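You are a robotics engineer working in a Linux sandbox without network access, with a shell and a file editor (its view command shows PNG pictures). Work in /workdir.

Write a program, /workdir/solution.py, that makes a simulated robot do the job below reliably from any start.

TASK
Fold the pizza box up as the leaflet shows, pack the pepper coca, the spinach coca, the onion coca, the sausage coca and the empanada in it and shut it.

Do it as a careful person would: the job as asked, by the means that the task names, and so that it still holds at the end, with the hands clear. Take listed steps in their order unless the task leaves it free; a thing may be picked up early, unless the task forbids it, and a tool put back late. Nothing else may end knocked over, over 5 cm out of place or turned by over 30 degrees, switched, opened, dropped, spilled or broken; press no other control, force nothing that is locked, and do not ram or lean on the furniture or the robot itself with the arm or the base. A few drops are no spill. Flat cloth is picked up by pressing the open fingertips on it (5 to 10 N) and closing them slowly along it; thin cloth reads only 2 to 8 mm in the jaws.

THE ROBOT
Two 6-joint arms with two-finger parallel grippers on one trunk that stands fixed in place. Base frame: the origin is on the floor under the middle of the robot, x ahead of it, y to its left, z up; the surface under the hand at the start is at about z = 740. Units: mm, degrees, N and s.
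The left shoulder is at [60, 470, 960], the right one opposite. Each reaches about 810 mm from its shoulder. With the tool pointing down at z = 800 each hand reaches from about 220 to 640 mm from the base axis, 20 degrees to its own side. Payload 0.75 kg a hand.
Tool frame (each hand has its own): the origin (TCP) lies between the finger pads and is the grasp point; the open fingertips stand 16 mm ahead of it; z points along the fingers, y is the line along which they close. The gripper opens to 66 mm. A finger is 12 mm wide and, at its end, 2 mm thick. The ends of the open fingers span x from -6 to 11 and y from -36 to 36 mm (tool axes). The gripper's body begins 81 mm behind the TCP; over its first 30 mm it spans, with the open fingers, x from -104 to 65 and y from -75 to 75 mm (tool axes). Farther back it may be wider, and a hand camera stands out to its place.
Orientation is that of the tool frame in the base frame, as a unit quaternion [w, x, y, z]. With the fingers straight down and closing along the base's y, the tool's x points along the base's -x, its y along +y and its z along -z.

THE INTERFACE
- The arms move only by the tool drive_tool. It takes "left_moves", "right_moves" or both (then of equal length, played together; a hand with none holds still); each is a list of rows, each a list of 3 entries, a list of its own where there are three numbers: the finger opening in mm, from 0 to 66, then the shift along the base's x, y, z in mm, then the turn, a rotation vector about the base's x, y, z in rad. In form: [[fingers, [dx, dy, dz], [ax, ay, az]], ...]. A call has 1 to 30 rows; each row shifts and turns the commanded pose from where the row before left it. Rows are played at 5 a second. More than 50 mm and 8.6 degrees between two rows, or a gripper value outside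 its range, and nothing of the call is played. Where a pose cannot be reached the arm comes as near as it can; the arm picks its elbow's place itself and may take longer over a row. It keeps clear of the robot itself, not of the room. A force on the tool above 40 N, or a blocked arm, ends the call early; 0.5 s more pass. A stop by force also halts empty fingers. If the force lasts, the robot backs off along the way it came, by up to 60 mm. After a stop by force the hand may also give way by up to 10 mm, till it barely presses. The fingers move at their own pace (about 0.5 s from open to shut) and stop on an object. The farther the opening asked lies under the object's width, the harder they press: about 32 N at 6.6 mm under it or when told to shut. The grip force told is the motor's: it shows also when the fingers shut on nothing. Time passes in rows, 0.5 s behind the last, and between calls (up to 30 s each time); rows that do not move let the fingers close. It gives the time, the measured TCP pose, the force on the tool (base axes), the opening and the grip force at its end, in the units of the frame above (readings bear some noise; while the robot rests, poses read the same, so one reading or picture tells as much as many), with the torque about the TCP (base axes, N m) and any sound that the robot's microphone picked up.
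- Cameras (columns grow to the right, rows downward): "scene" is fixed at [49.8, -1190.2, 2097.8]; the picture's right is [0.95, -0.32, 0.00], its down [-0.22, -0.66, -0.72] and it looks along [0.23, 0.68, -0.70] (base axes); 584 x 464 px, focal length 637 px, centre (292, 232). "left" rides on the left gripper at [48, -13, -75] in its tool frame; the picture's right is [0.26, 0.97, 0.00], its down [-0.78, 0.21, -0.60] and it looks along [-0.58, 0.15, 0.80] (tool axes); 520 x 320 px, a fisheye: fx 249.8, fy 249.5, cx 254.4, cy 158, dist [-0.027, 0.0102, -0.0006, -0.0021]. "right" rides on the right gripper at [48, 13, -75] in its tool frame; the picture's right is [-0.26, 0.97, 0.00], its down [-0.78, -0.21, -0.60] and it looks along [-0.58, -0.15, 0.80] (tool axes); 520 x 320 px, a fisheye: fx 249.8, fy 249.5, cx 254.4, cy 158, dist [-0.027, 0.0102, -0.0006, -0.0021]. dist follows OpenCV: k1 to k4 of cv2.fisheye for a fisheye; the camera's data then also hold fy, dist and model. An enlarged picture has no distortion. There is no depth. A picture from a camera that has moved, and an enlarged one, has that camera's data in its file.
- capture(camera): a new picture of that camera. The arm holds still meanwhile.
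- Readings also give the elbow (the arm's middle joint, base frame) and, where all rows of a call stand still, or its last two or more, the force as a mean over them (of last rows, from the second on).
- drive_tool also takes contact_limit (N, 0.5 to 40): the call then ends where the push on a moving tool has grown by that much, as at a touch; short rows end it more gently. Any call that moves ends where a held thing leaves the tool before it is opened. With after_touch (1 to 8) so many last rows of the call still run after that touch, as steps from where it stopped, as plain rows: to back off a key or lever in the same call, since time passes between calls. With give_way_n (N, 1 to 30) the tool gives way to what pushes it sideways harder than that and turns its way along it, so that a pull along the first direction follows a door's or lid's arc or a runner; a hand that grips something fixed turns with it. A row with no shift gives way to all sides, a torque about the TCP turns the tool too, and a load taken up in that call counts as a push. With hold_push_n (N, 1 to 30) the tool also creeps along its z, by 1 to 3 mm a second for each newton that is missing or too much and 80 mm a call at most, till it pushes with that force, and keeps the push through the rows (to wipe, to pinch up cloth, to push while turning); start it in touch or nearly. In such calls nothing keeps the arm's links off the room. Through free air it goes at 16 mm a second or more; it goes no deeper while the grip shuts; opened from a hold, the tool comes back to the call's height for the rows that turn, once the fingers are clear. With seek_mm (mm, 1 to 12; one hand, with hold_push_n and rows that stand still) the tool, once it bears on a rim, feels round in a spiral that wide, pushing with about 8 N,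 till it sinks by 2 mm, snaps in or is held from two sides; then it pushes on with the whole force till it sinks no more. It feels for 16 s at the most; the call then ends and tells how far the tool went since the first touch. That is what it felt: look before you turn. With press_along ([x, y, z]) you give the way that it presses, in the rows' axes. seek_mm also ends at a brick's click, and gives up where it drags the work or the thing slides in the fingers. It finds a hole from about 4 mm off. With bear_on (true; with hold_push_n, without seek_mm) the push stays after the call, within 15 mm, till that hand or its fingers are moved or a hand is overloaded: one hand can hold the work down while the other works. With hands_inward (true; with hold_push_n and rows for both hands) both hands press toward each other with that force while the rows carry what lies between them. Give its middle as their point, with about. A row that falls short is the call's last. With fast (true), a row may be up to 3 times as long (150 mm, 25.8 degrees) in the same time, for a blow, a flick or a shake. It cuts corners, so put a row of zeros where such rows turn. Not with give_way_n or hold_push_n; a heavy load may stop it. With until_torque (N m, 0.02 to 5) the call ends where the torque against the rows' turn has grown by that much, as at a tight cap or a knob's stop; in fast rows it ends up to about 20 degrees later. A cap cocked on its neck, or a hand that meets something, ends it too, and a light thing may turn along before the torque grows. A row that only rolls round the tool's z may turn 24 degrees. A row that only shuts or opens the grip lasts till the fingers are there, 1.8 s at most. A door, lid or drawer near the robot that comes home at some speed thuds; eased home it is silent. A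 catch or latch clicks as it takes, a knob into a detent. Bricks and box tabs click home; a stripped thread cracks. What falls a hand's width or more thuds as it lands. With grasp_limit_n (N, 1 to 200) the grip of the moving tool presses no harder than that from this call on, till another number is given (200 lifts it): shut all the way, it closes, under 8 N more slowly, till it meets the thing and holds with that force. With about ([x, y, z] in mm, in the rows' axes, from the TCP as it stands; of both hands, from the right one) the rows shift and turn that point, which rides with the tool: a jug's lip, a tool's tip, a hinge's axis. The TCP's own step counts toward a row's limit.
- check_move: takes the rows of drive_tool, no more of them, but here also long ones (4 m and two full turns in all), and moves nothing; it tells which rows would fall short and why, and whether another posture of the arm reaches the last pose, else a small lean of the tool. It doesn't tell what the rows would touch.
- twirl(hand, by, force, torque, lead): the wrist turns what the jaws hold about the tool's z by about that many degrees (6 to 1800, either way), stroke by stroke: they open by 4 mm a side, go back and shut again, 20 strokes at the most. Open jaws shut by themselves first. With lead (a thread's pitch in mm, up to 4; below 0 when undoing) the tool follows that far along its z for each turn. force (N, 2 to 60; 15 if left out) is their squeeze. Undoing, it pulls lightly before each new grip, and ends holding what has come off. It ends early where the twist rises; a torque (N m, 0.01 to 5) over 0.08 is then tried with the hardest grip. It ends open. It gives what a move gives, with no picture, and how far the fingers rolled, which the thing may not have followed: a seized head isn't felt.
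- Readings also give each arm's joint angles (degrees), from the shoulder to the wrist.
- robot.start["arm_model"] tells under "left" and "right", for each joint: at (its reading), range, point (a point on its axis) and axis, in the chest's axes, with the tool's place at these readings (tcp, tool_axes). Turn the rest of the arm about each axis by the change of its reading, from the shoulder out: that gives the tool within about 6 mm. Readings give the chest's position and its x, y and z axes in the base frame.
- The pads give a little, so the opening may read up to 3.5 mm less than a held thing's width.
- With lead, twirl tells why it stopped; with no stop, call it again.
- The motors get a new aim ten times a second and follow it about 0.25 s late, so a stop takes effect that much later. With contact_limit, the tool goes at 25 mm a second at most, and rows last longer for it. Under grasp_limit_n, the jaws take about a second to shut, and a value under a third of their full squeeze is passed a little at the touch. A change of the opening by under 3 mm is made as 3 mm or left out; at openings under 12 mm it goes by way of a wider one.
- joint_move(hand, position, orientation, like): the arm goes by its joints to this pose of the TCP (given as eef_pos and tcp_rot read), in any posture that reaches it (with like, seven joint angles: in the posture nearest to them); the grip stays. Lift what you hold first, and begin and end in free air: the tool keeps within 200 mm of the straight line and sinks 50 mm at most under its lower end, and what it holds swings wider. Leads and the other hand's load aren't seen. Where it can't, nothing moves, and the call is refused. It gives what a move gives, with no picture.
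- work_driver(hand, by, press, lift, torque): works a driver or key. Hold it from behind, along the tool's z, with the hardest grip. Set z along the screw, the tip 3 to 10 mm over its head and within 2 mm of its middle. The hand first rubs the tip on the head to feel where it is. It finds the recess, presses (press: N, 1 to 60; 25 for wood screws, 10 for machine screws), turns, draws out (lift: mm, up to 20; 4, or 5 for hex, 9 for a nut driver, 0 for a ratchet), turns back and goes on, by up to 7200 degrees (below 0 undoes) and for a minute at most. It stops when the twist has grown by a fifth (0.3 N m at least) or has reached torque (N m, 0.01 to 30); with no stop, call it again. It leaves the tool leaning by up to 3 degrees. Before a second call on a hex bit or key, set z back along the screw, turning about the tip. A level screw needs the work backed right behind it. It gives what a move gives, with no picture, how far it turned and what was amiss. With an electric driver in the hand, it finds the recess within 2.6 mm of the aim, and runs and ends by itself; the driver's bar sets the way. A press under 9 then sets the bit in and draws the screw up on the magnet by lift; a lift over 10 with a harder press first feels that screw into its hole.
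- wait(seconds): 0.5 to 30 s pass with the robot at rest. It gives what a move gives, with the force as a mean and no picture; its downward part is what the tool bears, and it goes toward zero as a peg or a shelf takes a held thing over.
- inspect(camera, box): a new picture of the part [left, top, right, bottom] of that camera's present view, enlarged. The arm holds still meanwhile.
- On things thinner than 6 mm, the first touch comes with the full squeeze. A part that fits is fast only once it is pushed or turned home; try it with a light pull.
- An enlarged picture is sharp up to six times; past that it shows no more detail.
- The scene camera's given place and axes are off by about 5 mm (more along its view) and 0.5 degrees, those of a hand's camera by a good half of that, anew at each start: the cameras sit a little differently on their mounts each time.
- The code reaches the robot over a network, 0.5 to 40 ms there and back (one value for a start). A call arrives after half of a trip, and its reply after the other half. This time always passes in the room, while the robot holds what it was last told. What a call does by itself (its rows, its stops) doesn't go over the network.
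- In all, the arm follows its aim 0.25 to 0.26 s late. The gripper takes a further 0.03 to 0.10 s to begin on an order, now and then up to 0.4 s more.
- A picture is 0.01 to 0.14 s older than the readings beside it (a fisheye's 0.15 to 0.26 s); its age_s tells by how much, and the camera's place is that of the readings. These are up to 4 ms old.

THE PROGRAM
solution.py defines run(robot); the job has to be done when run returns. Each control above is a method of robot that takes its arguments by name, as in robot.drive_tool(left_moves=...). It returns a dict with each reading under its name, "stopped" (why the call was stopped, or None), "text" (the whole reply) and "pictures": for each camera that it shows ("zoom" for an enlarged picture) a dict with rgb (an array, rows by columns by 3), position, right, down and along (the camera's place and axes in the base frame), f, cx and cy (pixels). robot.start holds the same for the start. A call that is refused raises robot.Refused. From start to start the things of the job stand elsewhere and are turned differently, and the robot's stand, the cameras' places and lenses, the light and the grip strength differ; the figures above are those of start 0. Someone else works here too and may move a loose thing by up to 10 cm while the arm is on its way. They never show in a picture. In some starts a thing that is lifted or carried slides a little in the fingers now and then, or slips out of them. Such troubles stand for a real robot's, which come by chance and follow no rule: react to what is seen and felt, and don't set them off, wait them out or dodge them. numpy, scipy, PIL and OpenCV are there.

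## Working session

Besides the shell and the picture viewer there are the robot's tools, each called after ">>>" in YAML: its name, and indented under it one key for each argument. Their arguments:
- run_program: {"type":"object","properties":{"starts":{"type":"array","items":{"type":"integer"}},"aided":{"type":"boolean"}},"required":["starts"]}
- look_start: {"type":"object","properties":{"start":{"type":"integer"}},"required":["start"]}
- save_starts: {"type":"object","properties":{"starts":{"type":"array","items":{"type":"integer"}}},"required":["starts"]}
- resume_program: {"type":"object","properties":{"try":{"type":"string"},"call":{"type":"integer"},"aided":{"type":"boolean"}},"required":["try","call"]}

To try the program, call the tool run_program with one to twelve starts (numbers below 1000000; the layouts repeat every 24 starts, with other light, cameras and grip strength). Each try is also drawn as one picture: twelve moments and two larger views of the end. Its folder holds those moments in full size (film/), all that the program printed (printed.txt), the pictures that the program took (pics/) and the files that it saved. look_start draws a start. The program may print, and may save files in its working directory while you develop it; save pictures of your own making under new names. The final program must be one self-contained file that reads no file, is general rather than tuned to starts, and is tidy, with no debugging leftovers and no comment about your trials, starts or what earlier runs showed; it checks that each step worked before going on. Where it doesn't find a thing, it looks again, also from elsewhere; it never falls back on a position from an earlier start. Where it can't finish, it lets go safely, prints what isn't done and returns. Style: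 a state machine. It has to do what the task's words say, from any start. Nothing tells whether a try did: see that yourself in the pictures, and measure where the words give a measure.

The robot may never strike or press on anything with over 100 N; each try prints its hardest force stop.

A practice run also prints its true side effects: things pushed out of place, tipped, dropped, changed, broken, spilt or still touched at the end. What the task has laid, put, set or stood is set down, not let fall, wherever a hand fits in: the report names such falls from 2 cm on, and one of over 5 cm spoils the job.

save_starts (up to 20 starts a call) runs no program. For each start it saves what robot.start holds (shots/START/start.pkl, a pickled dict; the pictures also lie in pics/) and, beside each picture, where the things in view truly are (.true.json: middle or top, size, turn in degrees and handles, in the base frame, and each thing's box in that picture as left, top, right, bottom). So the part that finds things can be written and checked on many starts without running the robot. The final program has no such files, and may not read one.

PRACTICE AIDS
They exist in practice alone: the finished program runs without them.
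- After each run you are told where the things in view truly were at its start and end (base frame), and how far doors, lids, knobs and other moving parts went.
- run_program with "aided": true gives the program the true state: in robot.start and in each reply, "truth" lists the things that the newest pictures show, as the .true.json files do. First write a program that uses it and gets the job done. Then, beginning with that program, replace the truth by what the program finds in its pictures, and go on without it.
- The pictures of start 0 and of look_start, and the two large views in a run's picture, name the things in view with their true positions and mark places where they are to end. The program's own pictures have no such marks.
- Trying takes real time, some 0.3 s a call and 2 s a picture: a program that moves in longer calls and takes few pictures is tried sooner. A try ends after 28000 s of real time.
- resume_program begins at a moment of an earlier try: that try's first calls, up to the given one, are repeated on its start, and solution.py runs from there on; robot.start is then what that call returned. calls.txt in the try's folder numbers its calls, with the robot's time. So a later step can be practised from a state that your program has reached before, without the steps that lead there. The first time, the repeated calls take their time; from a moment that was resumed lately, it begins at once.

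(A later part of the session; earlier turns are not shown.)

>>> run_program:
  starts: [111,114,115,117,120,121,124,127,128,129,137,142]
  aided: true

```text
start 111: the program ran to its end; ended at 1612 s after 644 calls; force stops 0; side effects: none; picture: runs/092_start111/film.png
truly, at the start (base frame, mm): pizza box middle [403.0, 53.0, 741.0], turned 164.0 degrees; pepper coca middle [480.0, 478.0, 760.0], turned 98.0 degrees; pizza box inside top [403.0, 51.0, 743.0], turned 164.0 degrees; spinach coca middle [397.0, 458.0, 760.0], turned 97.0 degrees; onion coca middle [314.0, 439.0, 760.0], turned 107.0 degrees; sausage coca middle [666.0, -384.0, 760.0], turned 101.0 degrees; empanada middle [582.0, -399.0, 760.0], turned 104.0 degrees; pizza box inner wall middle [453.0, 220.0, 741.0], turned to -0.0 degrees (shut 90.0, open 0.0); serving board middle [397.0, 458.0, 745.0], turned 103.0 degrees; pizza box right front ear middle [315.0, 202.0, 741.0], turned to -0.0 degrees (shut 90.0, open 0.0); pizza box wall top middle [445.0, 193.0, 741.0], turned to -0.0 degrees (shut 90.0, open 0.0); pizza box front wall middle [437.0, 165.0, 741.0], turned to -0.0 degrees (shut 90.0, open 0.0); pizza box right back ear middle [249.0, -23.0, 741.0], turned to 0.0 degrees (shut 90.0, open 0.0); pizza box right lid wing middle [225.0, -137.0, 741.0], turned to 0.0 degrees (shut 90.0, open 0.0); pizza box back wall middle [370.0, -60.0, 741.0], turned to -0.0 degrees (shut 90.0, open 0.0); pizza box lid middle [338.0, -167.0, 741.0], turned to 0.0 degrees (shut 90.0, open 0.0)
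truly, at the end (base frame, mm): pizza box middle [381.0, 74.0, 741.0], turned -179.0 degrees; pizza box inside top [382.0, 72.0, 743.0], turned -179.0 degrees; serving board middle [397.0, 458.0, 745.0], turned 103.0 degrees; pizza box wall top middle [379.0, 162.0, 793.0], turned to 81.1 degrees (shut 90.0, open 0.0); pizza box front wall middle [379.0, 166.0, 767.0], turned to 89.5 degrees (shut 90.0, open 0.0); pizza box inner wall middle [379.0, 159.0, 768.0], turned to 98.0 degrees (shut 90.0, open 0.0); pizza box lid flap middle [380.0, 154.0, 765.0], turned to 85.4 degrees (shut 90.0, open 0.0); serving board middle [624.0, -391.0, 745.0], turned 101.0 degrees; pizza box right side middle [281.0, 72.0, 767.0], turned to 91.5 degrees (shut 90.0, open 0.0); pizza box right lid wing middle [287.0, 67.0, 769.0], turned to 96.0 degrees (shut 90.0, open 0.0); pizza box lid middle [382.0, 67.0, 789.0], turned to 94.4 degrees (shut 90.0, open 0.0)
truly, parts that move: pizza box inner wall turns from 90 (shut) to 0 (open) degrees: -0 at the start, -0.1 to 109.2 on the way, 98 at the end; pizza box right front ear turns from 90 (shut) to 0 (open) degrees: -0 at the start, -69.4 to 163.7 on the way, 89.6 at the end; pizza box wall top turns from 90 (shut) to 0 (open) degrees: -0 at the start, -0.1 to 98.4 on the way, 81.1 at the end; pizza box front wall turns from 90 (shut) to 0 (open) degrees: -0 at the start, -0.1 to 90.5 on the way, 89.5 at the end; pizza box right back ear turns from 90 (shut) to 0 (open) degrees: 0 at the start, -69.4 to 165.8 on the way, 91.4 at the end; pizza box right lid wing turns from 90 (shut) to 0 (open) degrees: 0 at the start, 0 to 160.6 on the way, 96 at the end; pizza box back wall turns from 90 (shut) to 0 (open) degrees: -0 at the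 start, -2 to 90.7 on the way, 87.7 at the end; pizza box lid turns from 90 (shut) to 0 (open) degrees: 0 at the start, -1.2 to 94.4 on the way, 94.4 at the end

start 114: the program ran to its end; ended at 1682 s after 660 calls; force stops 1, the hardest at 44 N; side effects: none; picture: runs/092_start114/film.png
truly, at the start (base frame, mm): pizza box middle [440.0, 131.0, 741.0], turned 161.0 degrees; pepper coca middle [416.0, 599.0, 760.0], turned 163.0 degrees; pizza box inside top [439.0, 129.0, 743.0], turned 161.0 degrees; spinach coca middle [398.0, 516.0, 760.0], turned 162.0 degrees; onion coca middle [380.0, 433.0, 760.0], turned 172.0 degrees; sausage coca middle [382.0, -407.0, 760.0], turned -47.0 degrees; pizza box right back ear middle [281.0, 62.0, 741.0], turned to 0.0 degrees (shut 90.0, open 0.0); pizza box right lid wing middle [253.0, -51.0, 741.0], turned to 0.0 degrees (shut 90.0, open 0.0); pizza box back wall middle [401.0, 20.0, 741.0], turned to -0.0 degrees (shut 90.0, open 0.0); pizza box lid middle [365.0, -86.0, 741.0], turned to 0.0 degrees (shut 90.0, open 0.0); pizza box right front ear middle [358.0, 283.0, 741.0], turned to -0.0 degrees (shut 90.0, open 0.0); pizza box right side middle [319.0, 172.0, 741.0], turned to 0.0 degrees (shut 90.0, open 0.0); pizza box lid flap middle [330.0, -188.0, 741.0], turned to 0.0 degrees (shut 90.0, open 0.0); pizza box front wall middle [478.0, 242.0, 741.0], turned to -0.0 degrees (shut 90.0, open 0.0); pizza box wall top middle [487.0, 269.0, 741.0], turned to -0.0 degrees (shut 90.0, open 0.0); pizza box inner wall middle [496.0, 296.0, 741.0], turned to -0.0 degrees (shut 90.0, open 0.0)
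truly, at the end (base frame, mm): pizza box middle [326.0, 116.0, 741.0], turned -179.0 degrees; pizza box inside top [326.0, 114.0, 743.0], turned -179.0 degrees; serving board middle [398.0, 516.0, 745.0], turned 168.0 degrees; serving board middle [413.0, -378.0, 745.0], turned -47.0 degrees; pizza box wall top middle [324.0, 204.0, 793.0], turned to 85.5 degrees (shut 90.0, open 0.0); pizza box front wall middle [324.0, 208.0, 767.0], turned to 89.5 degrees (shut 90.0, open 0.0); pizza box inner wall middle [324.0, 201.0, 768.0], turned to 94.7 degrees (shut 90.0, open 0.0); pizza box lid flap middle [325.0, 196.0, 765.0], turned to 84.1 degrees (shut 90.0, open 0.0); pizza box lid middle [326.0, 109.0, 789.0], turned to 94.5 degrees (shut 90.0, open 0.0); pizza box right side middle [225.0, 114.0, 767.0], turned to 91.2 degrees (shut 90.0, open 0.0); pizza box right lid wing middle [230.0, 110.0, 769.0], turned to 93.3 degrees (shut 90.0, open 0.0); pizza box left side middle [426.0, 117.0, 767.0], turned to 91.5 degrees (shut 90.0, open 0.0)
truly, parts that move: pizza box right back ear turns from 90 (shut) to 0 (open) degrees: 0 at the start, -72.8 to 163.5 on the way, 90.5 at the end; pizza box right lid wing turns from 90 (shut) to 0 (open) degrees: 0 at the start, 0 to 155.7 on the way, 93.3 at the end; pizza box back wall turns from 90 (shut) to 0 (open) degrees: -0 at the start, -2.1 to 90.7 on the way, 87.7 at the end; pizza box lid turns from 90 (shut) to 0 (open) degrees: 0 at the start, -1.6 to 94.5 on the way, 94.5 at the end; pizza box right front ear turns from 90 (shut) to 0 (open) degrees: -0 at the start, -72.5 to 162.6 on the way, 89.6 at the end; pizza box right side turns from 90 (shut) to 0 (open) degrees: 0 at the start, 0 to 160.4 on the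 way, 91.2 at the end; pizza box lid flap turns from 90 (shut) to 0 (open) degrees: 0 at the start, 0 to 107 on the way, 84.1 at the end; pizza box front wall turns from 90 (shut) to 0 (open) degrees: -0 at the start, -0.1 to 90.5 on the way, 89.5 at the end

start 115: the program ran to its end; ended at 1901 s after 715 calls; force stops 1, the hardest at 40 N; side effects: none; picture: runs/092_start115/film.png
truly, at the start (base frame, mm): pizza box middle [446.0, -45.0, 741.0], turned 168.0 degrees; pepper coca middle [555.0, 434.0, 760.0], turned -125.0 degrees; pizza box inside top [446.0, -47.0, 743.0], turned 168.0 degrees; spinach coca middle [628.0, 392.0, 760.0], turned -126.0 degrees; onion coca middle [702.0, 349.0, 760.0], turned -116.0 degrees; sausage coca middle [531.0, -569.0, 760.0], turned -54.0 degrees; empanada middle [600.0, -520.0, 760.0], turned -52.0 degrees; pizza box right front ear middle [346.0, 96.0, 741.0], turned to -0.0 degrees (shut 90.0, open 0.0); pizza box inner wall middle [482.0, 126.0, 741.0], turned to -0.0 degrees (shut 90.0, open 0.0); pizza box wall top middle [476.0, 98.0, 741.0], turned to -0.0 degrees (shut 90.0, open 0.0); pizza box front wall middle [470.0, 70.0, 741.0], turned to -0.0 degrees (shut 90.0, open 0.0); pizza box right back ear middle [298.0, -134.0, 741.0], turned to 0.0 degrees (shut 90.0, open 0.0); pizza box right lid wing middle [285.0, -249.0, 741.0], turned to 0.0 degrees (shut 90.0, open 0.0); pizza box right side middle [322.0, -19.0, 741.0], turned to 0.0 degrees (shut 90.0, open 0.0); pizza box back wall middle [423.0, -160.0, 741.0], turned to -0.0 degrees (shut 90.0, open 0.0); pizza box lid middle [400.0, -270.0, 741.0], turned to 0.0 degrees (shut 90.0, open 0.0)
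truly, at the end (base frame, mm): pizza box middle [340.0, 67.0, 741.0], turned -179.0 degrees; pizza box inside top [340.0, 65.0, 743.0], turned -179.0 degrees; pizza box wall top middle [338.0, 155.0, 793.0], turned to 82.4 degrees (shut 90.0, open 0.0); pizza box front wall middle [338.0, 159.0, 767.0], turned to 89.6 degrees (shut 90.0, open 0.0); pizza box inner wall middle [338.0, 152.0, 768.0], turned to 97.7 degrees (shut 90.0, open 0.0); serving board middle [565.0, -545.0, 745.0], turned -55.0 degrees; pizza box lid flap middle [338.0, 147.0, 765.0], turned to 84.1 degrees (shut 90.0, open 0.0); serving board middle [628.0, 392.0, 745.0], turned -120.0 degrees; pizza box lid middle [340.0, 60.0, 789.0], turned to 94.5 degrees (shut 90.0, open 0.0)
truly, parts that move: pizza box right front ear turns from 90 (shut) to 0 (open) degrees: -0 at the start, -76.4 to 163.9 on the way, 89.6 at the end; pizza box inner wall turns from 90 (shut) to 0 (open) degrees: -0 at the start, -0.1 to 110.3 on the way, 97.7 at the end; pizza box wall top turns from 90 (shut) to 0 (open) degrees: -0 at the start, -0.5 to 97.8 on the way, 82.4 at the end; pizza box front wall turns from 90 (shut) to 0 (open) degrees: -0 at the start, -0.2 to 90.5 on the way, 89.6 at the end; pizza box right back ear turns from 90 (shut) to 0 (open) degrees: 0 at the start, -76.4 to 160.6 on the way, 89.5 at the end; pizza box right lid wing turns from 90 (shut) to 0 (open) degrees: 0 at the start, 0 to 164.7 on the way, 98.5 at the end; pizza box right side turns from 90 (shut) to 0 (open) degrees: 0 at the start, 0 to 160.2 on the way, 91.4 at the end; pizza box back wall turns from 90 (shut) to 0 (open) degrees: -0 at the start, -3.9 to 90.7 on the way, 87.7 at the end

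start 117: the program ran to its end; ended at 813 s after 264 calls; force stops 0; side effects: none; picture: runs/092_start117/film.png
truly, at the start (base frame, mm): pizza box middle [376.0, 18.0, 741.0], turned 171.0 degrees; pepper coca middle [400.0, 286.0, 760.0], turned -65.0 degrees; pizza box inside top [376.0, 17.0, 743.0], turned 171.0 degrees; spinach coca middle [473.0, 329.0, 760.0], turned -66.0 degrees; onion coca middle [547.0, 371.0, 760.0], turned -56.0 degrees; sausage coca middle [445.0, -457.0, 760.0], turned 99.0 degrees; empanada middle [361.0, -470.0, 760.0], turned 102.0 degrees; pizza box back wall middle [359.0, -98.0, 741.0], turned to -0.0 degrees (shut 90.0, open 0.0); pizza box lid middle [342.0, -208.0, 741.0], turned to 0.0 degrees (shut 90.0, open 0.0); pizza box right back ear middle [233.0, -78.0, 741.0], turned to 0.0 degrees (shut 90.0, open 0.0); pizza box front wall middle [394.0, 134.0, 741.0], turned to -0.0 degrees (shut 90.0, open 0.0); pizza box right front ear middle [268.0, 153.0, 741.0], turned to -0.0 degrees (shut 90.0, open 0.0); pizza box wall top middle [398.0, 163.0, 741.0], turned to -0.0 degrees (shut 90.0, open 0.0); pizza box left back ear middle [485.0, -116.0, 741.0], turned to 0.0 degrees (shut 90.0, open 0.0); pizza box inner wall middle [402.0, 191.0, 741.0], turned to -0.0 degrees (shut 90.0, open 0.0); pizza box right lid wing middle [226.0, -194.0, 741.0], turned to 0.0 degrees (shut 90.0, open 0.0)
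truly, at the end (base frame, mm): pizza box middle [342.0, -20.0, 742.0], turned 180.0 degrees; pepper coca middle [400.0, 287.0, 760.0], turned -65.0 degrees; pizza box inside top [342.0, -22.0, 743.0], turned 180.0 degrees; spinach coca middle [474.0, 329.0, 760.0], turned -66.0 degrees; onion coca middle [547.0, 371.0, 760.0], turned -56.0 degrees; sausage coca middle [445.0, -457.0, 760.0], turned 99.0 degrees; empanada middle [361.0, -470.0, 760.0], turned 102.0 degrees; pizza box lid flap middle [341.0, -357.0, 742.0], turned to 0.2 degrees (shut 90.0, open 0.0); serving board middle [403.0, -463.0, 745.0], turned 99.0 degrees; pizza box lid middle [341.0, -250.0, 741.0], turned to 0.0 degrees (shut 90.0, open 0.0); pizza box right lid wing middle [224.0, -253.0, 742.0], turned to 0.3 degrees (shut 90.0, open 0.0); serving board middle [474.0, 329.0, 745.0], turned -60.0 degrees; pizza box left lid wing middle [458.0, -253.0, 742.0], turned to 0.3 degrees (shut 90.0, open 0.0); pizza box right back ear middle [220.0, -128.0, 767.0], turned to -44.6 degrees (shut 90.0, open 0.0); pizza box inner wall middle [343.0, 154.0, 742.0], turned to 0.1 degrees (shut 90.0, open 0.0); pizza box back wall middle [342.0, -138.0, 742.0], turned to -0.0 degrees (shut 90.0, open 0.0)
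truly, parts that move: pizza box back wall turns from 90 (shut) to 0 (open) degrees: -0 at the start, -1.2 to 0.3 on the way, -0 at the end; pizza box lid turns from 90 (shut) to 0 (open) degrees: 0 at the start, -0.1 to 0.4 on the way, 0 at the end; pizza box right back ear turns from 90 (shut) to 0 (open) degrees: 0 at the start, -78.1 to 0.7 on the way, -44.6 at the end; pizza box front wall turns from 90 (shut) to 0 (open) degrees: -0 at the start, -0 to 0.9 on the way, 0.3 at the end; pizza box right front ear turns from 90 (shut) to 0 (open) degrees: -0 at the start, -77.7 to 163.4 on the way, 85.3 at the end; pizza box wall top turns from 90 (shut) to 0 (open) degrees: -0 at the start, -0.2 to 0.1 on the way, 0 at the end; pizza box left back ear turns from 90 (shut) to 0 (open) degrees: 0 at the start, -78.1 to 1.4 on the way, -44.5 at the end; pizza box inner wall turns from 90 (shut) to 0 (open) degrees: -0 at the start, -0 to 0.2 on the way, 0.1 at the end
Not done: the ears, the front, the wings, the flap, raising the lid, packing, shutting the lid (there is no place for folding the right back ear).

start 120: the program ran to its end; ended at 1826 s after 728 calls; force stops 3, the hardest at 40 N; side effects: none; picture: runs/092_start120/film.png
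truly, at the start (base frame, mm): pizza box middle [442.0, 134.0, 741.0], turned 179.0 degrees; pepper coca middle [365.0, 463.0, 760.0], turned -62.0 degrees; pizza box inside top [441.0, 132.0, 743.0], turned 179.0 degrees; spinach coca middle [437.0, 509.0, 760.0], turned -64.0 degrees; onion coca middle [508.0, 555.0, 760.0], turned -54.0 degrees; sausage coca middle [431.0, -427.0, 760.0], turned 23.0 degrees; empanada middle [398.0, -348.0, 760.0], turned 26.0 degrees; pizza box right lid wing middle [319.0, -95.0, 741.0], turned to 0.0 degrees (shut 90.0, open 0.0); pizza box lid middle [436.0, -95.0, 741.0], turned to 0.0 degrees (shut 90.0, open 0.0); pizza box right back ear middle [312.0, 21.0, 741.0], turned to 0.0 degrees (shut 90.0, open 0.0); pizza box back wall middle [439.0, 17.0, 741.0], turned to -0.0 degrees (shut 90.0, open 0.0); pizza box lid flap middle [433.0, -203.0, 741.0], turned to 0.0 degrees (shut 90.0, open 0.0); pizza box right side middle [314.0, 137.0, 741.0], turned to 0.0 degrees (shut 90.0, open 0.0); pizza box left lid wing middle [553.0, -101.0, 741.0], turned to 0.0 degrees (shut 90.0, open 0.0); pizza box inner wall middle [446.0, 309.0, 741.0], turned to -0.0 degrees (shut 90.0, open 0.0); serving board middle [437.0, 509.0, 745.0], turned -57.0 degrees
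truly, at the end (base frame, mm): pizza box middle [387.0, 86.0, 741.0], turned -165.0 degrees; pizza box inside top [387.0, 85.0, 743.0], turned -165.0 degrees; serving board middle [415.0, -387.0, 745.0], turned 22.0 degrees; serving board middle [437.0, 509.0, 745.0], turned -57.0 degrees; pizza box wall top middle [364.0, 172.0, 793.0], turned to 81.0 degrees (shut 90.0, open 0.0); pizza box front wall middle [363.0, 175.0, 767.0], turned to 89.5 degrees (shut 90.0, open 0.0); pizza box inner wall middle [365.0, 168.0, 768.0], turned to 98.1 degrees (shut 90.0, open 0.0); pizza box lid flap middle [366.0, 164.0, 765.0], turned to 85.3 degrees (shut 90.0, open 0.0); pizza box lid middle [389.0, 80.0, 789.0], turned to 94.5 degrees (shut 90.0, open 0.0)
truly, parts that move: pizza box right lid wing turns from 90 (shut) to 0 (open) degrees: 0 at the start, 0 to 155.5 on the way, 92.8 at the end; pizza box lid turns from 90 (shut) to 0 (open) degrees: 0 at the start, -1.4 to 94.5 on the way, 94.5 at the end; pizza box right back ear turns from 90 (shut) to 0 (open) degrees: 0 at the start, -48.3 to 164.5 on the way, 89.5 at the end; pizza box back wall turns from 90 (shut) to 0 (open) degrees: -0 at the start, -2.1 to 90.7 on the way, 87.7 at the end; pizza box lid flap turns from 90 (shut) to 0 (open) degrees: 0 at the start, 0 to 111.7 on the way, 85.3 at the end; pizza box right side turns from 90 (shut) to 0 (open) degrees: 0 at the start, -0.2 to 153.4 on the way, 90.6 at the end; pizza box left lid wing turns from 90 (shut) to 0 (open) degrees: 0 at the start, 0 to 163 on the way, 97.1 at the end; pizza box inner wall turns from 90 (shut) to 0 (open) degrees: -0 at the start, -0.2 to 110.1 on the way, 98.1 at the end

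start 121: the program ran to its end; ended at 1815 s after 730 calls; force stops 0; side effects: none; picture: runs/092_start121/film.png
truly, at the start (base frame, mm): pizza box middle [440.0, 31.0, 741.0], turned 163.0 degrees; pepper coca middle [278.0, 343.0, 760.0], turned -92.0 degrees; pizza box inside top [440.0, 29.0, 743.0], turned 163.0 degrees; spinach coca middle [363.0, 348.0, 760.0], turned -93.0 degrees; onion coca middle [448.0, 353.0, 760.0], turned -83.0 degrees; sausage coca middle [459.0, -380.0, 760.0], turned 130.0 degrees; empanada middle [394.0, -434.0, 760.0], turned 133.0 degrees; pizza box back wall middle [405.0, -81.0, 741.0], turned to -0.0 degrees (shut 90.0, open 0.0); pizza box right back ear middle [284.0, -43.0, 741.0], turned to 0.0 degrees (shut 90.0, open 0.0); pizza box lid middle [372.0, -188.0, 741.0], turned to 0.0 degrees (shut 90.0, open 0.0); pizza box right lid wing middle [259.0, -156.0, 741.0], turned to 0.0 degrees (shut 90.0, open 0.0); pizza box right front ear middle [354.0, 181.0, 741.0], turned to -0.0 degrees (shut 90.0, open 0.0); pizza box right side middle [319.0, 69.0, 741.0], turned to 0.0 degrees (shut 90.0, open 0.0); pizza box lid flap middle [340.0, -290.0, 741.0], turned to 0.0 degrees (shut 90.0, open 0.0); pizza box left lid wing middle [482.0, -226.0, 741.0], turned to 0.0 degrees (shut 90.0, open 0.0); pizza box left back ear middle [526.0, -118.0, 741.0], turned to 0.0 degrees (shut 90.0, open 0.0)
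truly, at the end (base frame, mm): pizza box middle [396.0, 105.0, 741.0], turned 172.0 degrees; pizza box inside top [396.0, 103.0, 743.0], turned 172.0 degrees; serving board middle [363.0, 348.0, 745.0], turned -87.0 degrees; serving board middle [427.0, -406.0, 745.0], turned 130.0 degrees; pizza box wall top middle [408.0, 192.0, 793.0], turned to 81.1 degrees (shut 90.0, open 0.0); pizza box front wall middle [409.0, 196.0, 767.0], turned to 89.5 degrees (shut 90.0, open 0.0); pizza box inner wall middle [408.0, 189.0, 768.0], turned to 98.0 degrees (shut 90.0, open 0.0); pizza box right side middle [296.0, 118.0, 767.0], turned to 90.8 degrees (shut 90.0, open 0.0); pizza box right lid wing middle [302.0, 113.0, 769.0], turned to 97.4 degrees (shut 90.0, open 0.0); pizza box lid middle [396.0, 98.0, 789.0], turned to 94.3 degrees (shut 90.0, open 0.0)
truly, parts that move: pizza box back wall turns from 90 (shut) to 0 (open) degrees: -0 at the start, -2.6 to 90.7 on the way, 87.9 at the end; pizza box right back ear turns from 90 (shut) to 0 (open) degrees: 0 at the start, -55 to 163.7 on the way, 92.7 at the end; pizza box lid turns from 90 (shut) to 0 (open) degrees: 0 at the start, -1.3 to 94.3 on the way, 94.3 at the end; pizza box right lid wing turns from 90 (shut) to 0 (open) degrees: 0 at the start, 0 to 162.7 on the way, 97.4 at the end; pizza box right front ear turns from 90 (shut) to 0 (open) degrees: -0 at the start, -55 to 163.2 on the way, 89.6 at the end; pizza box right side turns from 90 (shut) to 0 (open) degrees: 0 at the start, 0 to 153.6 on the way, 90.8 at the end; pizza box lid flap turns from 90 (shut) to 0 (open) degrees: 0 at the start, 0 to 114.8 on the way, 85.6 at the end; pizza box left lid wing turns from 90 (shut) to 0 (open) degrees: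 0 at the start, 0 to 163.3 on the way, 97.9 at the end

start 124: the program ran to its end; ended at 1780 s after 749 calls; force stops 4, the hardest at 43 N; side effects: none; picture: runs/092_start124/film.png
truly, at the start (base frame, mm): pizza box middle [410.0, -22.0, 741.0], turned 173.0 degrees; pepper coca middle [433.0, 502.0, 760.0], turned 149.0 degrees; pizza box inside top [410.0, -24.0, 743.0], turned 173.0 degrees; spinach coca middle [395.0, 426.0, 760.0], turned 148.0 degrees; onion coca middle [358.0, 350.0, 760.0], turned 158.0 degrees; sausage coca middle [610.0, -430.0, 760.0], turned -87.0 degrees; empanada middle [695.0, -427.0, 760.0], turned -84.0 degrees; pizza box inner wall middle [431.0, 151.0, 741.0], turned to -0.0 degrees (shut 90.0, open 0.0); pizza box wall top middle [427.0, 123.0, 741.0], turned to -0.0 degrees (shut 90.0, open 0.0); pizza box front wall middle [424.0, 94.0, 741.0], turned to -0.0 degrees (shut 90.0, open 0.0); pizza box right front ear middle [298.0, 109.0, 741.0], turned to -0.0 degrees (shut 90.0, open 0.0); pizza box left front ear middle [550.0, 80.0, 741.0], turned to -0.0 degrees (shut 90.0, open 0.0); pizza box right side middle [284.0, -7.0, 741.0], turned to 0.0 degrees (shut 90.0, open 0.0); pizza box right back ear middle [270.0, -123.0, 741.0], turned to 0.0 degrees (shut 90.0, open 0.0); pizza box back wall middle [397.0, -139.0, 741.0], turned to -0.0 degrees (shut 90.0, open 0.0); pizza box right lid wing middle [267.0, -240.0, 741.0], turned to 0.0 degrees (shut 90.0, open 0.0)
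truly, at the end (base frame, mm): pizza box middle [404.0, 66.0, 741.0], turned 179.0 degrees; pizza box inside top [404.0, 64.0, 743.0], turned 179.0 degrees; serving board middle [395.0, 426.0, 745.0], turned 154.0 degrees; pizza box wall top middle [405.0, 154.0, 793.0], turned to 86.1 degrees (shut 90.0, open 0.0); pizza box front wall middle [405.0, 157.0, 767.0], turned to 89.5 degrees (shut 90.0, open 0.0); pizza box inner wall middle [405.0, 150.0, 768.0], turned to 93.1 degrees (shut 90.0, open 0.0); pizza box lid flap middle [405.0, 146.0, 765.0], turned to 85.6 degrees (shut 90.0, open 0.0); serving board middle [652.0, -428.0, 745.0], turned -88.0 degrees; pizza box right side middle [303.0, 67.0, 767.0], turned to 91.4 degrees (shut 90.0, open 0.0)
truly, parts that move: pizza box inner wall turns from 90 (shut) to 0 (open) degrees: -0 at the start, -0.1 to 109.6 on the way, 93.1 at the end; pizza box wall top turns from 90 (shut) to 0 (open) degrees: -0 at the start, -0.3 to 97.9 on the way, 86.1 at the end; pizza box front wall turns from 90 (shut) to 0 (open) degrees: -0 at the start, -1.9 to 90.5 on the way, 89.5 at the end; pizza box right front ear turns from 90 (shut) to 0 (open) degrees: -0 at the start, -68.1 to 162.9 on the way, 89.6 at the end; pizza box left front ear turns from 90 (shut) to 0 (open) degrees: -0 at the start, -76.3 to 162.4 on the way, 89.6 at the end; pizza box right side turns from 90 (shut) to 0 (open) degrees: 0 at the start, 0 to 157.6 on the way, 91.4 at the end; pizza box right back ear turns from 90 (shut) to 0 (open) degrees: 0 at the start, -68.1 to 161.9 on the way, 91.4 at the end; pizza box back wall turns from 90 (shut) to 0 (open) degrees: -0 at the start, -2.1 to 90.7 on the way, 87.8 at the end

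start 127: the program ran to its end; ended at 1995 s after 767 calls; force stops 0; side effects: none; picture: runs/092_start127/film.png
truly, at the start (base frame, mm): pizza box middle [412.0, 125.0, 741.0], turned 153.0 degrees; pepper coca middle [497.0, 596.0, 760.0], turned 166.0 degrees; pizza box inside top [411.0, 124.0, 743.0], turned 153.0 degrees; spinach coca middle [484.0, 512.0, 760.0], turned 165.0 degrees; onion coca middle [470.0, 428.0, 760.0], turned 175.0 degrees; sausage coca middle [701.0, -368.0, 760.0], turned 54.0 degrees; empanada middle [633.0, -318.0, 760.0], turned 57.0 degrees; pizza box lid middle [307.0, -79.0, 741.0], turned to -0.0 degrees (shut 90.0, open 0.0); pizza box back wall middle [358.0, 21.0, 741.0], turned to -0.0 degrees (shut 90.0, open 0.0); pizza box left lid wing middle [410.0, -135.0, 741.0], turned to 0.0 degrees (shut 90.0, open 0.0); pizza box left back ear middle [472.0, -37.0, 741.0], turned to 0.0 degrees (shut 90.0, open 0.0); pizza box lid flap middle [258.0, -174.0, 741.0], turned to 0.0 degrees (shut 90.0, open 0.0); pizza box right lid wing middle [202.0, -28.0, 741.0], turned to 0.0 degrees (shut 90.0, open 0.0); pizza box right back ear middle [246.0, 79.0, 741.0], turned to 0.0 degrees (shut 90.0, open 0.0); pizza box right front ear middle [353.0, 288.0, 741.0], turned to -0.0 degrees (shut 90.0, open 0.0); pizza box left side middle [525.0, 67.0, 741.0], turned to 0.0 degrees (shut 90.0, open 0.0)
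truly, at the end (base frame, mm): pizza box middle [370.0, -26.0, 741.0], turned -166.0 degrees; pizza box inside top [370.0, -28.0, 743.0], turned -166.0 degrees; serving board middle [484.0, 512.0, 745.0], turned 171.0 degrees; pizza box back wall middle [392.0, -116.0, 767.0], turned to 87.7 degrees (shut 90.0, open 0.0); pizza box wall top middle [348.0, 60.0, 793.0], turned to 81.4 degrees (shut 90.0, open 0.0); pizza box front wall middle [348.0, 63.0, 767.0], turned to 89.5 degrees (shut 90.0, open 0.0)
truly, parts that move: pizza box lid turns from 90 (shut) to 0 (open) degrees: -0 at the start, -1.3 to 94.5 on the way, 94.4 at the end; pizza box back wall turns from 90 (shut) to 0 (open) degrees: -0 at the start, -2.1 to 90.7 on the way, 87.7 at the end; pizza box left lid wing turns from 90 (shut) to 0 (open) degrees: 0 at the start, 0 to 172 on the way, 102.8 at the end; pizza box left back ear turns from 90 (shut) to 0 (open) degrees: 0 at the start, -74 to 163.6 on the way, 89.7 at the end; pizza box lid flap turns from 90 (shut) to 0 (open) degrees: 0 at the start, 0 to 118.4 on the way, 85.4 at the end; pizza box right lid wing turns from 90 (shut) to 0 (open) degrees: 0 at the start, 0 to 159.9 on the way, 95.7 at the end; pizza box right back ear turns from 90 (shut) to 0 (open) degrees: 0 at the start, -64.1 to 162 on the way, 91 at the end; pizza box right front ear turns from 90 (shut) to 0 (open) degrees: -0 at the start, -63.7 to 163.1 on the way, 89.6 at the end

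start 128: the program ran to its end; ended at 1763 s after 669 calls; force stops 1, the hardest at 40 N; side effects: none; picture: runs/092_start128/film.png
truly, at the start (base frame, mm): pizza box middle [334.0, -25.0, 741.0], turned 140.0 degrees; pepper coca middle [450.0, 453.0, 760.0], turned 177.0 degrees; pizza box inside top [333.0, -26.0, 743.0], turned 140.0 degrees; spinach coca middle [453.0, 368.0, 760.0], turned 176.0 degrees; onion coca middle [456.0, 283.0, 760.0], turned -174.0 degrees; sausage coca middle [292.0, -506.0, 760.0], turned -113.0 degrees; empanada middle [371.0, -539.0, 760.0], turned -110.0 degrees; pizza box right front ear middle [312.0, 147.0, 741.0], turned to -0.0 degrees (shut 90.0, open 0.0); pizza box left back ear middle [357.0, -196.0, 741.0], turned to 0.0 degrees (shut 90.0, open 0.0); pizza box inner wall middle [446.0, 109.0, 741.0], turned to -0.0 degrees (shut 90.0, open 0.0); pizza box wall top middle [428.0, 88.0, 741.0], turned to -0.0 degrees (shut 90.0, open 0.0); pizza box left side middle [432.0, -106.0, 741.0], turned to 0.0 degrees (shut 90.0, open 0.0); pizza box front wall middle [409.0, 65.0, 741.0], turned to -0.0 degrees (shut 90.0, open 0.0); pizza box back wall middle [259.0, -114.0, 741.0], turned to -0.0 degrees (shut 90.0, open 0.0); pizza box left lid wing middle [275.0, -278.0, 741.0], turned to 0.0 degrees (shut 90.0, open 0.0); serving board middle [453.0, 368.0, 745.0], turned -178.0 degrees
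truly, at the end (base frame, mm): pizza box middle [407.0, 67.0, 741.0], turned 173.0 degrees; pizza box inside top [407.0, 65.0, 743.0], turned 173.0 degrees; serving board middle [330.0, -522.0, 745.0], turned -113.0 degrees; serving board middle [453.0, 368.0, 745.0], turned -178.0 degrees; pizza box wall top middle [418.0, 154.0, 793.0], turned to 82.6 degrees (shut 90.0, open 0.0); pizza box front wall middle [418.0, 158.0, 767.0], turned to 89.5 degrees (shut 90.0, open 0.0); pizza box inner wall middle [417.0, 151.0, 768.0], turned to 96.5 degrees (shut 90.0, open 0.0); pizza box lid flap middle [417.0, 146.0, 765.0], turned to 85.8 degrees (shut 90.0, open 0.0); pizza box right side middle [307.0, 79.0, 767.0], turned to 91.5 degrees (shut 90.0, open 0.0); pizza box right lid wing middle [312.0, 74.0, 769.0], turned to 94.7 degrees (shut 90.0, open 0.0)
truly, parts that move: pizza box right front ear turns from 90 (shut) to 0 (open) degrees: -0 at the start, -73 to 162.1 on the way, 89.6 at the end; pizza box left back ear turns from 90 (shut) to 0 (open) degrees: 0 at the start, -76.4 to 163.9 on the way, 95.2 at the end; pizza box inner wall turns from 90 (shut) to 0 (open) degrees: -0 at the start, -0.1 to 109.5 on the way, 96.5 at the end; pizza box wall top turns from 90 (shut) to 0 (open) degrees: -0 at the start, -0.3 to 97.7 on the way, 82.6 at the end; pizza box left side turns from 90 (shut) to 0 (open) degrees: 0 at the start, 0 to 161.6 on the way, 91.3 at the end; pizza box front wall turns from 90 (shut) to 0 (open) degrees: -0 at the start, -0.8 to 90.4 on the way, 89.5 at the end; pizza box back wall turns from 90 (shut) to 0 (open) degrees: -0 at the start, -0.7 to 90.7 on the way, 88.1 at the end; pizza box left lid wing turns from 90 (shut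) to 0 (open) degrees: 0 at the start, 0 to 162.6 on the way, 97.2 at the end

start 129: the program ran to its end; ended at 1832 s after 728 calls; force stops 1, the hardest at 40 N; side effects: none; picture: runs/092_start129/film.png
truly, at the start (base frame, mm): pizza box middle [377.0, 83.0, 741.0], turned 153.0 degrees; pepper coca middle [486.0, 450.0, 760.0], turned 16.0 degrees; pizza box inside top [377.0, 81.0, 743.0], turned 153.0 degrees; spinach coca middle [456.0, 530.0, 760.0], turned 14.0 degrees; onion coca middle [427.0, 609.0, 760.0], turned 24.0 degrees; sausage coca middle [413.0, -426.0, 760.0], turned 55.0 degrees; empanada middle [344.0, -376.0, 760.0], turned 57.0 degrees; pizza box back wall middle [324.0, -22.0, 741.0], turned to -0.0 degrees (shut 90.0, open 0.0); pizza box left back ear middle [438.0, -79.0, 741.0], turned to 0.0 degrees (shut 90.0, open 0.0); pizza box lid middle [274.0, -122.0, 741.0], turned to 0.0 degrees (shut 90.0, open 0.0); pizza box right front ear middle [317.0, 245.0, 741.0], turned to -0.0 degrees (shut 90.0, open 0.0); pizza box left side middle [491.0, 25.0, 741.0], turned to 0.0 degrees (shut 90.0, open 0.0); pizza box right back ear middle [211.0, 36.0, 741.0], turned to 0.0 degrees (shut 90.0, open 0.0); pizza box left lid wing middle [377.0, -177.0, 741.0], turned to 0.0 degrees (shut 90.0, open 0.0); pizza box inner wall middle [456.0, 239.0, 741.0], turned to -0.0 degrees (shut 90.0, open 0.0); pizza box wall top middle [444.0, 213.0, 741.0], turned to -0.0 degrees (shut 90.0, open 0.0)
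truly, at the end (base frame, mm): pizza box middle [387.0, 63.0, 741.0], turned -165.0 degrees; pizza box inside top [387.0, 62.0, 743.0], turned -165.0 degrees; serving board middle [378.0, -401.0, 745.0], turned 54.0 degrees; serving board middle [456.0, 530.0, 745.0], turned 20.0 degrees; pizza box wall top middle [364.0, 149.0, 793.0], turned to 81.9 degrees (shut 90.0, open 0.0); pizza box front wall middle [363.0, 152.0, 767.0], turned to 89.6 degrees (shut 90.0, open 0.0); pizza box inner wall middle [365.0, 146.0, 768.0], turned to 98.2 degrees (shut 90.0, open 0.0); pizza box lid flap middle [366.0, 141.0, 765.0], turned to 84.1 degrees (shut 90.0, open 0.0)
truly, parts that move: pizza box back wall turns from 90 (shut) to 0 (open) degrees: -0 at the start, -1.5 to 90.7 on the way, 87.7 at the end; pizza box left back ear turns from 90 (shut) to 0 (open) degrees: 0 at the start, -73.4 to 164.4 on the way, 89.5 at the end; pizza box lid turns from 90 (shut) to 0 (open) degrees: 0 at the start, -1.4 to 94.5 on the way, 94.5 at the end; pizza box right front ear turns from 90 (shut) to 0 (open) degrees: -0 at the start, -72.4 to 162.8 on the way, 89.6 at the end; pizza box left side turns from 90 (shut) to 0 (open) degrees: 0 at the start, 0 to 160.6 on the way, 90.4 at the end; pizza box right back ear turns from 90 (shut) to 0 (open) degrees: 0 at the start, -72.8 to 164 on the way, 89.5 at the end; pizza box left lid wing turns from 90 (shut) to 0 (open) degrees: 0 at the start, 0 to 159.5 on the way, 95 at the end; pizza box inner wall turns from 90 (shut) to 0 (open) degrees: -0 at the start, -0.1 to 109.6 on the way, 98.2 at the end

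start 137: the program ran to its end; ended at 2124 s after 843 calls; force stops 3, the hardest at 40 N; side effects: none; picture: runs/092_start137/film.png
truly, at the start (base frame, mm): pizza box middle [361.0, 121.0, 741.0], turned -178.0 degrees; pepper coca middle [520.0, 434.0, 760.0], turned 47.0 degrees; pizza box inside top [361.0, 119.0, 743.0], turned -178.0 degrees; spinach coca middle [454.0, 486.0, 760.0], turned 46.0 degrees; onion coca middle [387.0, 539.0, 760.0], turned 56.0 degrees; sausage coca middle [410.0, -476.0, 760.0], turned -46.0 degrees; empanada middle [471.0, -417.0, 760.0], turned -43.0 degrees; serving board middle [441.0, -446.0, 745.0], turned -46.0 degrees; serving board middle [454.0, 486.0, 745.0], turned 52.0 degrees; pizza box inner wall middle [354.0, 295.0, 741.0], turned to -0.0 degrees (shut 90.0, open 0.0); pizza box wall top middle [355.0, 267.0, 741.0], turned to -0.0 degrees (shut 90.0, open 0.0); pizza box left front ear middle [483.0, 243.0, 741.0], turned to -0.0 degrees (shut 90.0, open 0.0); pizza box front wall middle [356.0, 238.0, 741.0], turned to -0.0 degrees (shut 90.0, open 0.0); pizza box right front ear middle [229.0, 233.0, 741.0], turned to -0.0 degrees (shut 90.0, open 0.0); pizza box left side middle [488.0, 126.0, 741.0], turned to 0.0 degrees (shut 90.0, open 0.0)
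truly, at the end (base frame, mm): pizza box middle [381.0, 55.0, 741.0], turned 174.0 degrees; pizza box inside top [381.0, 53.0, 743.0], turned 174.0 degrees; serving board middle [441.0, -446.0, 745.0], turned -46.0 degrees; serving board middle [454.0, 487.0, 745.0], turned 52.0 degrees; pizza box wall top middle [391.0, 143.0, 793.0], turned to 80.3 degrees (shut 90.0, open 0.0); pizza box front wall middle [391.0, 146.0, 767.0], turned to 89.5 degrees (shut 90.0, open 0.0); pizza box inner wall middle [391.0, 139.0, 769.0], turned to 98.8 degrees (shut 90.0, open 0.0); pizza box lid flap middle [390.0, 134.0, 768.0], turned to 86.4 degrees (shut 90.0, open 0.0); pizza box right side middle [281.0, 66.0, 767.0], turned to 91.3 degrees (shut 90.0, open 0.0)
truly, parts that move: pizza box inner wall turns from 90 (shut) to 0 (open) degrees: -0 at the start, -0.2 to 109.8 on the way, 98.8 at the end; pizza box wall top turns from 90 (shut) to 0 (open) degrees: -0 at the start, -0.2 to 98 on the way, 80.3 at the end; pizza box left front ear turns from 90 (shut) to 0 (open) degrees: -0 at the start, -75.5 to 162.9 on the way, 89.6 at the end; pizza box front wall turns from 90 (shut) to 0 (open) degrees: -0 at the start, -0.4 to 90.5 on the way, 89.5 at the end; pizza box right front ear turns from 90 (shut) to 0 (open) degrees: -0 at the start, -72.4 to 163.6 on the way, 89.6 at the end; pizza box left side turns from 90 (shut) to 0 (open) degrees: 0 at the start, -0.4 to 161.4 on the way, 88.7 at the end; pizza box right lid wing turns from 90 (shut) to 0 (open) degrees: 0 at the start, 0 to 168.3 on the way, 100.4 at the end; pizza box right side turns from 90 (shut) to 0 (open) degrees: 0 at the start, 0 to 160.4 on the way, 91.3 at the end

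start 142: the program ran to its end; ended at 1997 s after 815 calls; force stops 1, the hardest at 40 N; side effects: none; picture: runs/092_start142/film.png
truly, at the start (base frame, mm): pizza box middle [345.0, -8.0, 741.0], turned 156.0 degrees; pepper coca middle [596.0, 241.0, 760.0], turned 56.0 degrees; pizza box inside top [344.0, -10.0, 743.0], turned 156.0 degrees; spinach coca middle [522.0, 283.0, 760.0], turned 55.0 degrees; onion coca middle [448.0, 324.0, 760.0], turned 65.0 degrees; sausage coca middle [531.0, -548.0, 760.0], turned -31.0 degrees; empanada middle [575.0, -476.0, 760.0], turned -28.0 degrees; pizza box front wall middle [394.0, 98.0, 741.0], turned to -0.0 degrees (shut 90.0, open 0.0); pizza box wall top middle [406.0, 125.0, 741.0], turned to -0.0 degrees (shut 90.0, open 0.0); pizza box right front ear middle [278.0, 151.0, 741.0], turned to -0.0 degrees (shut 90.0, open 0.0); pizza box inner wall middle [417.0, 151.0, 741.0], turned to -0.0 degrees (shut 90.0, open 0.0); pizza box right side middle [229.0, 44.0, 741.0], turned to 0.0 degrees (shut 90.0, open 0.0); pizza box left front ear middle [509.0, 46.0, 741.0], turned to -0.0 degrees (shut 90.0, open 0.0); pizza box back wall middle [297.0, -115.0, 741.0], turned to -0.0 degrees (shut 90.0, open 0.0); pizza box left side middle [461.0, -61.0, 741.0], turned to 0.0 degrees (shut 90.0, open 0.0); pizza box left back ear middle [413.0, -167.0, 741.0], turned to 0.0 degrees (shut 90.0, open 0.0)
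truly, at the end (base frame, mm): pizza box middle [379.0, 24.0, 741.0], turned -180.0 degrees; pizza box inside top [379.0, 22.0, 743.0], turned -180.0 degrees; serving board middle [553.0, -512.0, 745.0], turned -31.0 degrees; serving board middle [522.0, 283.0, 745.0], turned 61.0 degrees; pizza box wall top middle [378.0, 113.0, 793.0], turned to 83.1 degrees (shut 90.0, open 0.0); pizza box front wall middle [378.0, 116.0, 767.0], turned to 89.5 degrees (shut 90.0, open 0.0); pizza box inner wall middle [378.0, 109.0, 768.0], turned to 96.1 degrees (shut 90.0, open 0.0); pizza box lid flap middle [378.0, 104.0, 765.0], turned to 85.8 degrees (shut 90.0, open 0.0)
truly, parts that move: pizza box front wall turns from 90 (shut) to 0 (open) degrees: -0 at the start, -2 to 90.5 on the way, 89.5 at the end; pizza box wall top turns from 90 (shut) to 0 (open) degrees: -0 at the start, -0.4 to 97.9 on the way, 83.1 at the end; pizza box right front ear turns from 90 (shut) to 0 (open) degrees: -0 at the start, -76.1 to 163.4 on the way, 89.6 at the end; pizza box inner wall turns from 90 (shut) to 0 (open) degrees: -0 at the start, -0 to 109.3 on the way, 96.1 at the end; pizza box right side turns from 90 (shut) to 0 (open) degrees: 0 at the start, 0 to 161.6 on the way, 91.5 at the end; pizza box left front ear turns from 90 (shut) to 0 (open) degrees: -0 at the start, -75.6 to 160.5 on the way, 89.6 at the end; pizza box back wall turns from 90 (shut) to 0 (open) degrees: -0 at the start, -1.6 to 90.7 on the way, 88.1 at the end; pizza box left side turns from 90 (shut) to 0 (open) degrees: 0 at the start, 0 to 161.4 on the way, 90.4 at the end
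```

```bash
cd /workdir; grep -H "STOP\|EXC\|STUCK\|2ND\|CRASH\|NOFIT\|SHORT\|HEARD.*\(thud\|crack\)" runs/092*/say.txt | sed 's/runs.092_start//; s/.say.txt//' | grep -v "at 40 N\|roll:" | cut -c1-130; cut -c1-130 runs/092_start117/say.txt | tail -32
```

```text
111:42 STOP   row 2 (left): the held thing left
114:92 STOP   row 2 (right):  at 44 N (the read
114:94 SHORT let_go:2532<recover right  would meet the other arm; short by 12.0 mm and 0.0 degrees)
114:95 SHORT park:1320<make_way<fly right  would meet the other arm; short by 41.0 mm and 0.0 degrees)
114:96 SHORT fly:1307<inspect<recover left   would meet the other arm; short by 14.0 mm and 1.0 degrees)
114:98 SHORT park:1320<make_way<fly right  would meet the other arm; short by 45.0 mm and 1.0 degrees)
115:161 NOFIT 161 look:1334<inspect<perform
115:167 NOFIT 167 look:1334<sight
115:167 EXC the box is not where it was
115:173 2ND LS:2>42(53) LFE:-35>2(0)
115:573 EXC the onion coca is not where it was
117:263 STUCK there is no place for folding the right back ear
121:313 SHORT  right ould meet the robot's body; short by 5.0 mm and 1.0 degrees)
124:465 STOP   row 2 (right):  at 43 N (the read
127:295 2ND LW:1>-11(0)
127:612 NOFIT 612 look:1334<inspect<perform
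128:15 NOFIT 4 fit_blank:792<survey
128:15 NOFIT 5 fit_blank:792<survey
128:15 NOFIT 7 fit_blank:792<survey
128:15 NOFIT 8 fit_blank:792<survey
128:15 NOFIT 1 fit_blank:792<survey
128:15 NOFIT 2 fit_blank:792<survey
128:15 NOFIT 4 fit_blank:792<survey
128:15 NOFIT 5 fit_blank:792<survey
128:15 NOFIT 7 fit_blank:792<survey
128:15 NOFIT 8 fit_blank:792<survey
128:15 NOFIT 1 fit_blank:792<survey
128:593 NOFIT 593 look:1334<inspect<perform
137:15 NOFIT 2 fit_blank:792<survey
137:348 STOP   row 21 (left): the arm was blocke
29 survey>fold_sides 375 14 171  err[-1 -4  0]
47 fold_sides>fold_sides 367 16 168 RS=6 err[-1 -3 -1]
64 fold_sides>fold_sides 365 14 166 RS=13 err[ 0 -4 -1]
82 fold_sides>fold_sides 357 22 163 LS=7
94 fold_sides>fold_sides 392 -62 151  err[-1 -5  0]
116 fold_sides>fold_sides 401 -71 146 RS=82 RFE=-35~10(-1) RBE=-35~10(-1)
138 fold_sides>fold_sides 401 -72 145 RS=93 RFE=-28 RBE=-35~10(-29)
165 fold_sides>fold_sides 400 -73 144 LS=92 LFE=-27 LBE=-28~3 err[ 0 -4  0]
191 fold_sides>fold_sides 402 -72 143 LS=97 LFE=-44 LBE=-45 err[ 1 -3 -1]
217 fold_sides>fold_sides 405 -72 142 RS=97 RFE=-35~10(-44) RBE=-45
217 fold_sides>fold_ears 405 -72 142 RFE=-35~10(-44)
220 fold_ears>fold_ears 406 -71 143 RFE=-44
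235 fold_ears>fold_ears 403 -70 143 RS=90 RFE=85
246 fold_ears>fold_ears 342 -22 180 LS=92
263 fold_ears>fold_ears 342 -20 179 LFE=86
263 STUCK there is no place for folding the right back ear
264 give_up>None 342 -20 179 
264 end 05:42 real 860s cpu 34s sim 813s
```

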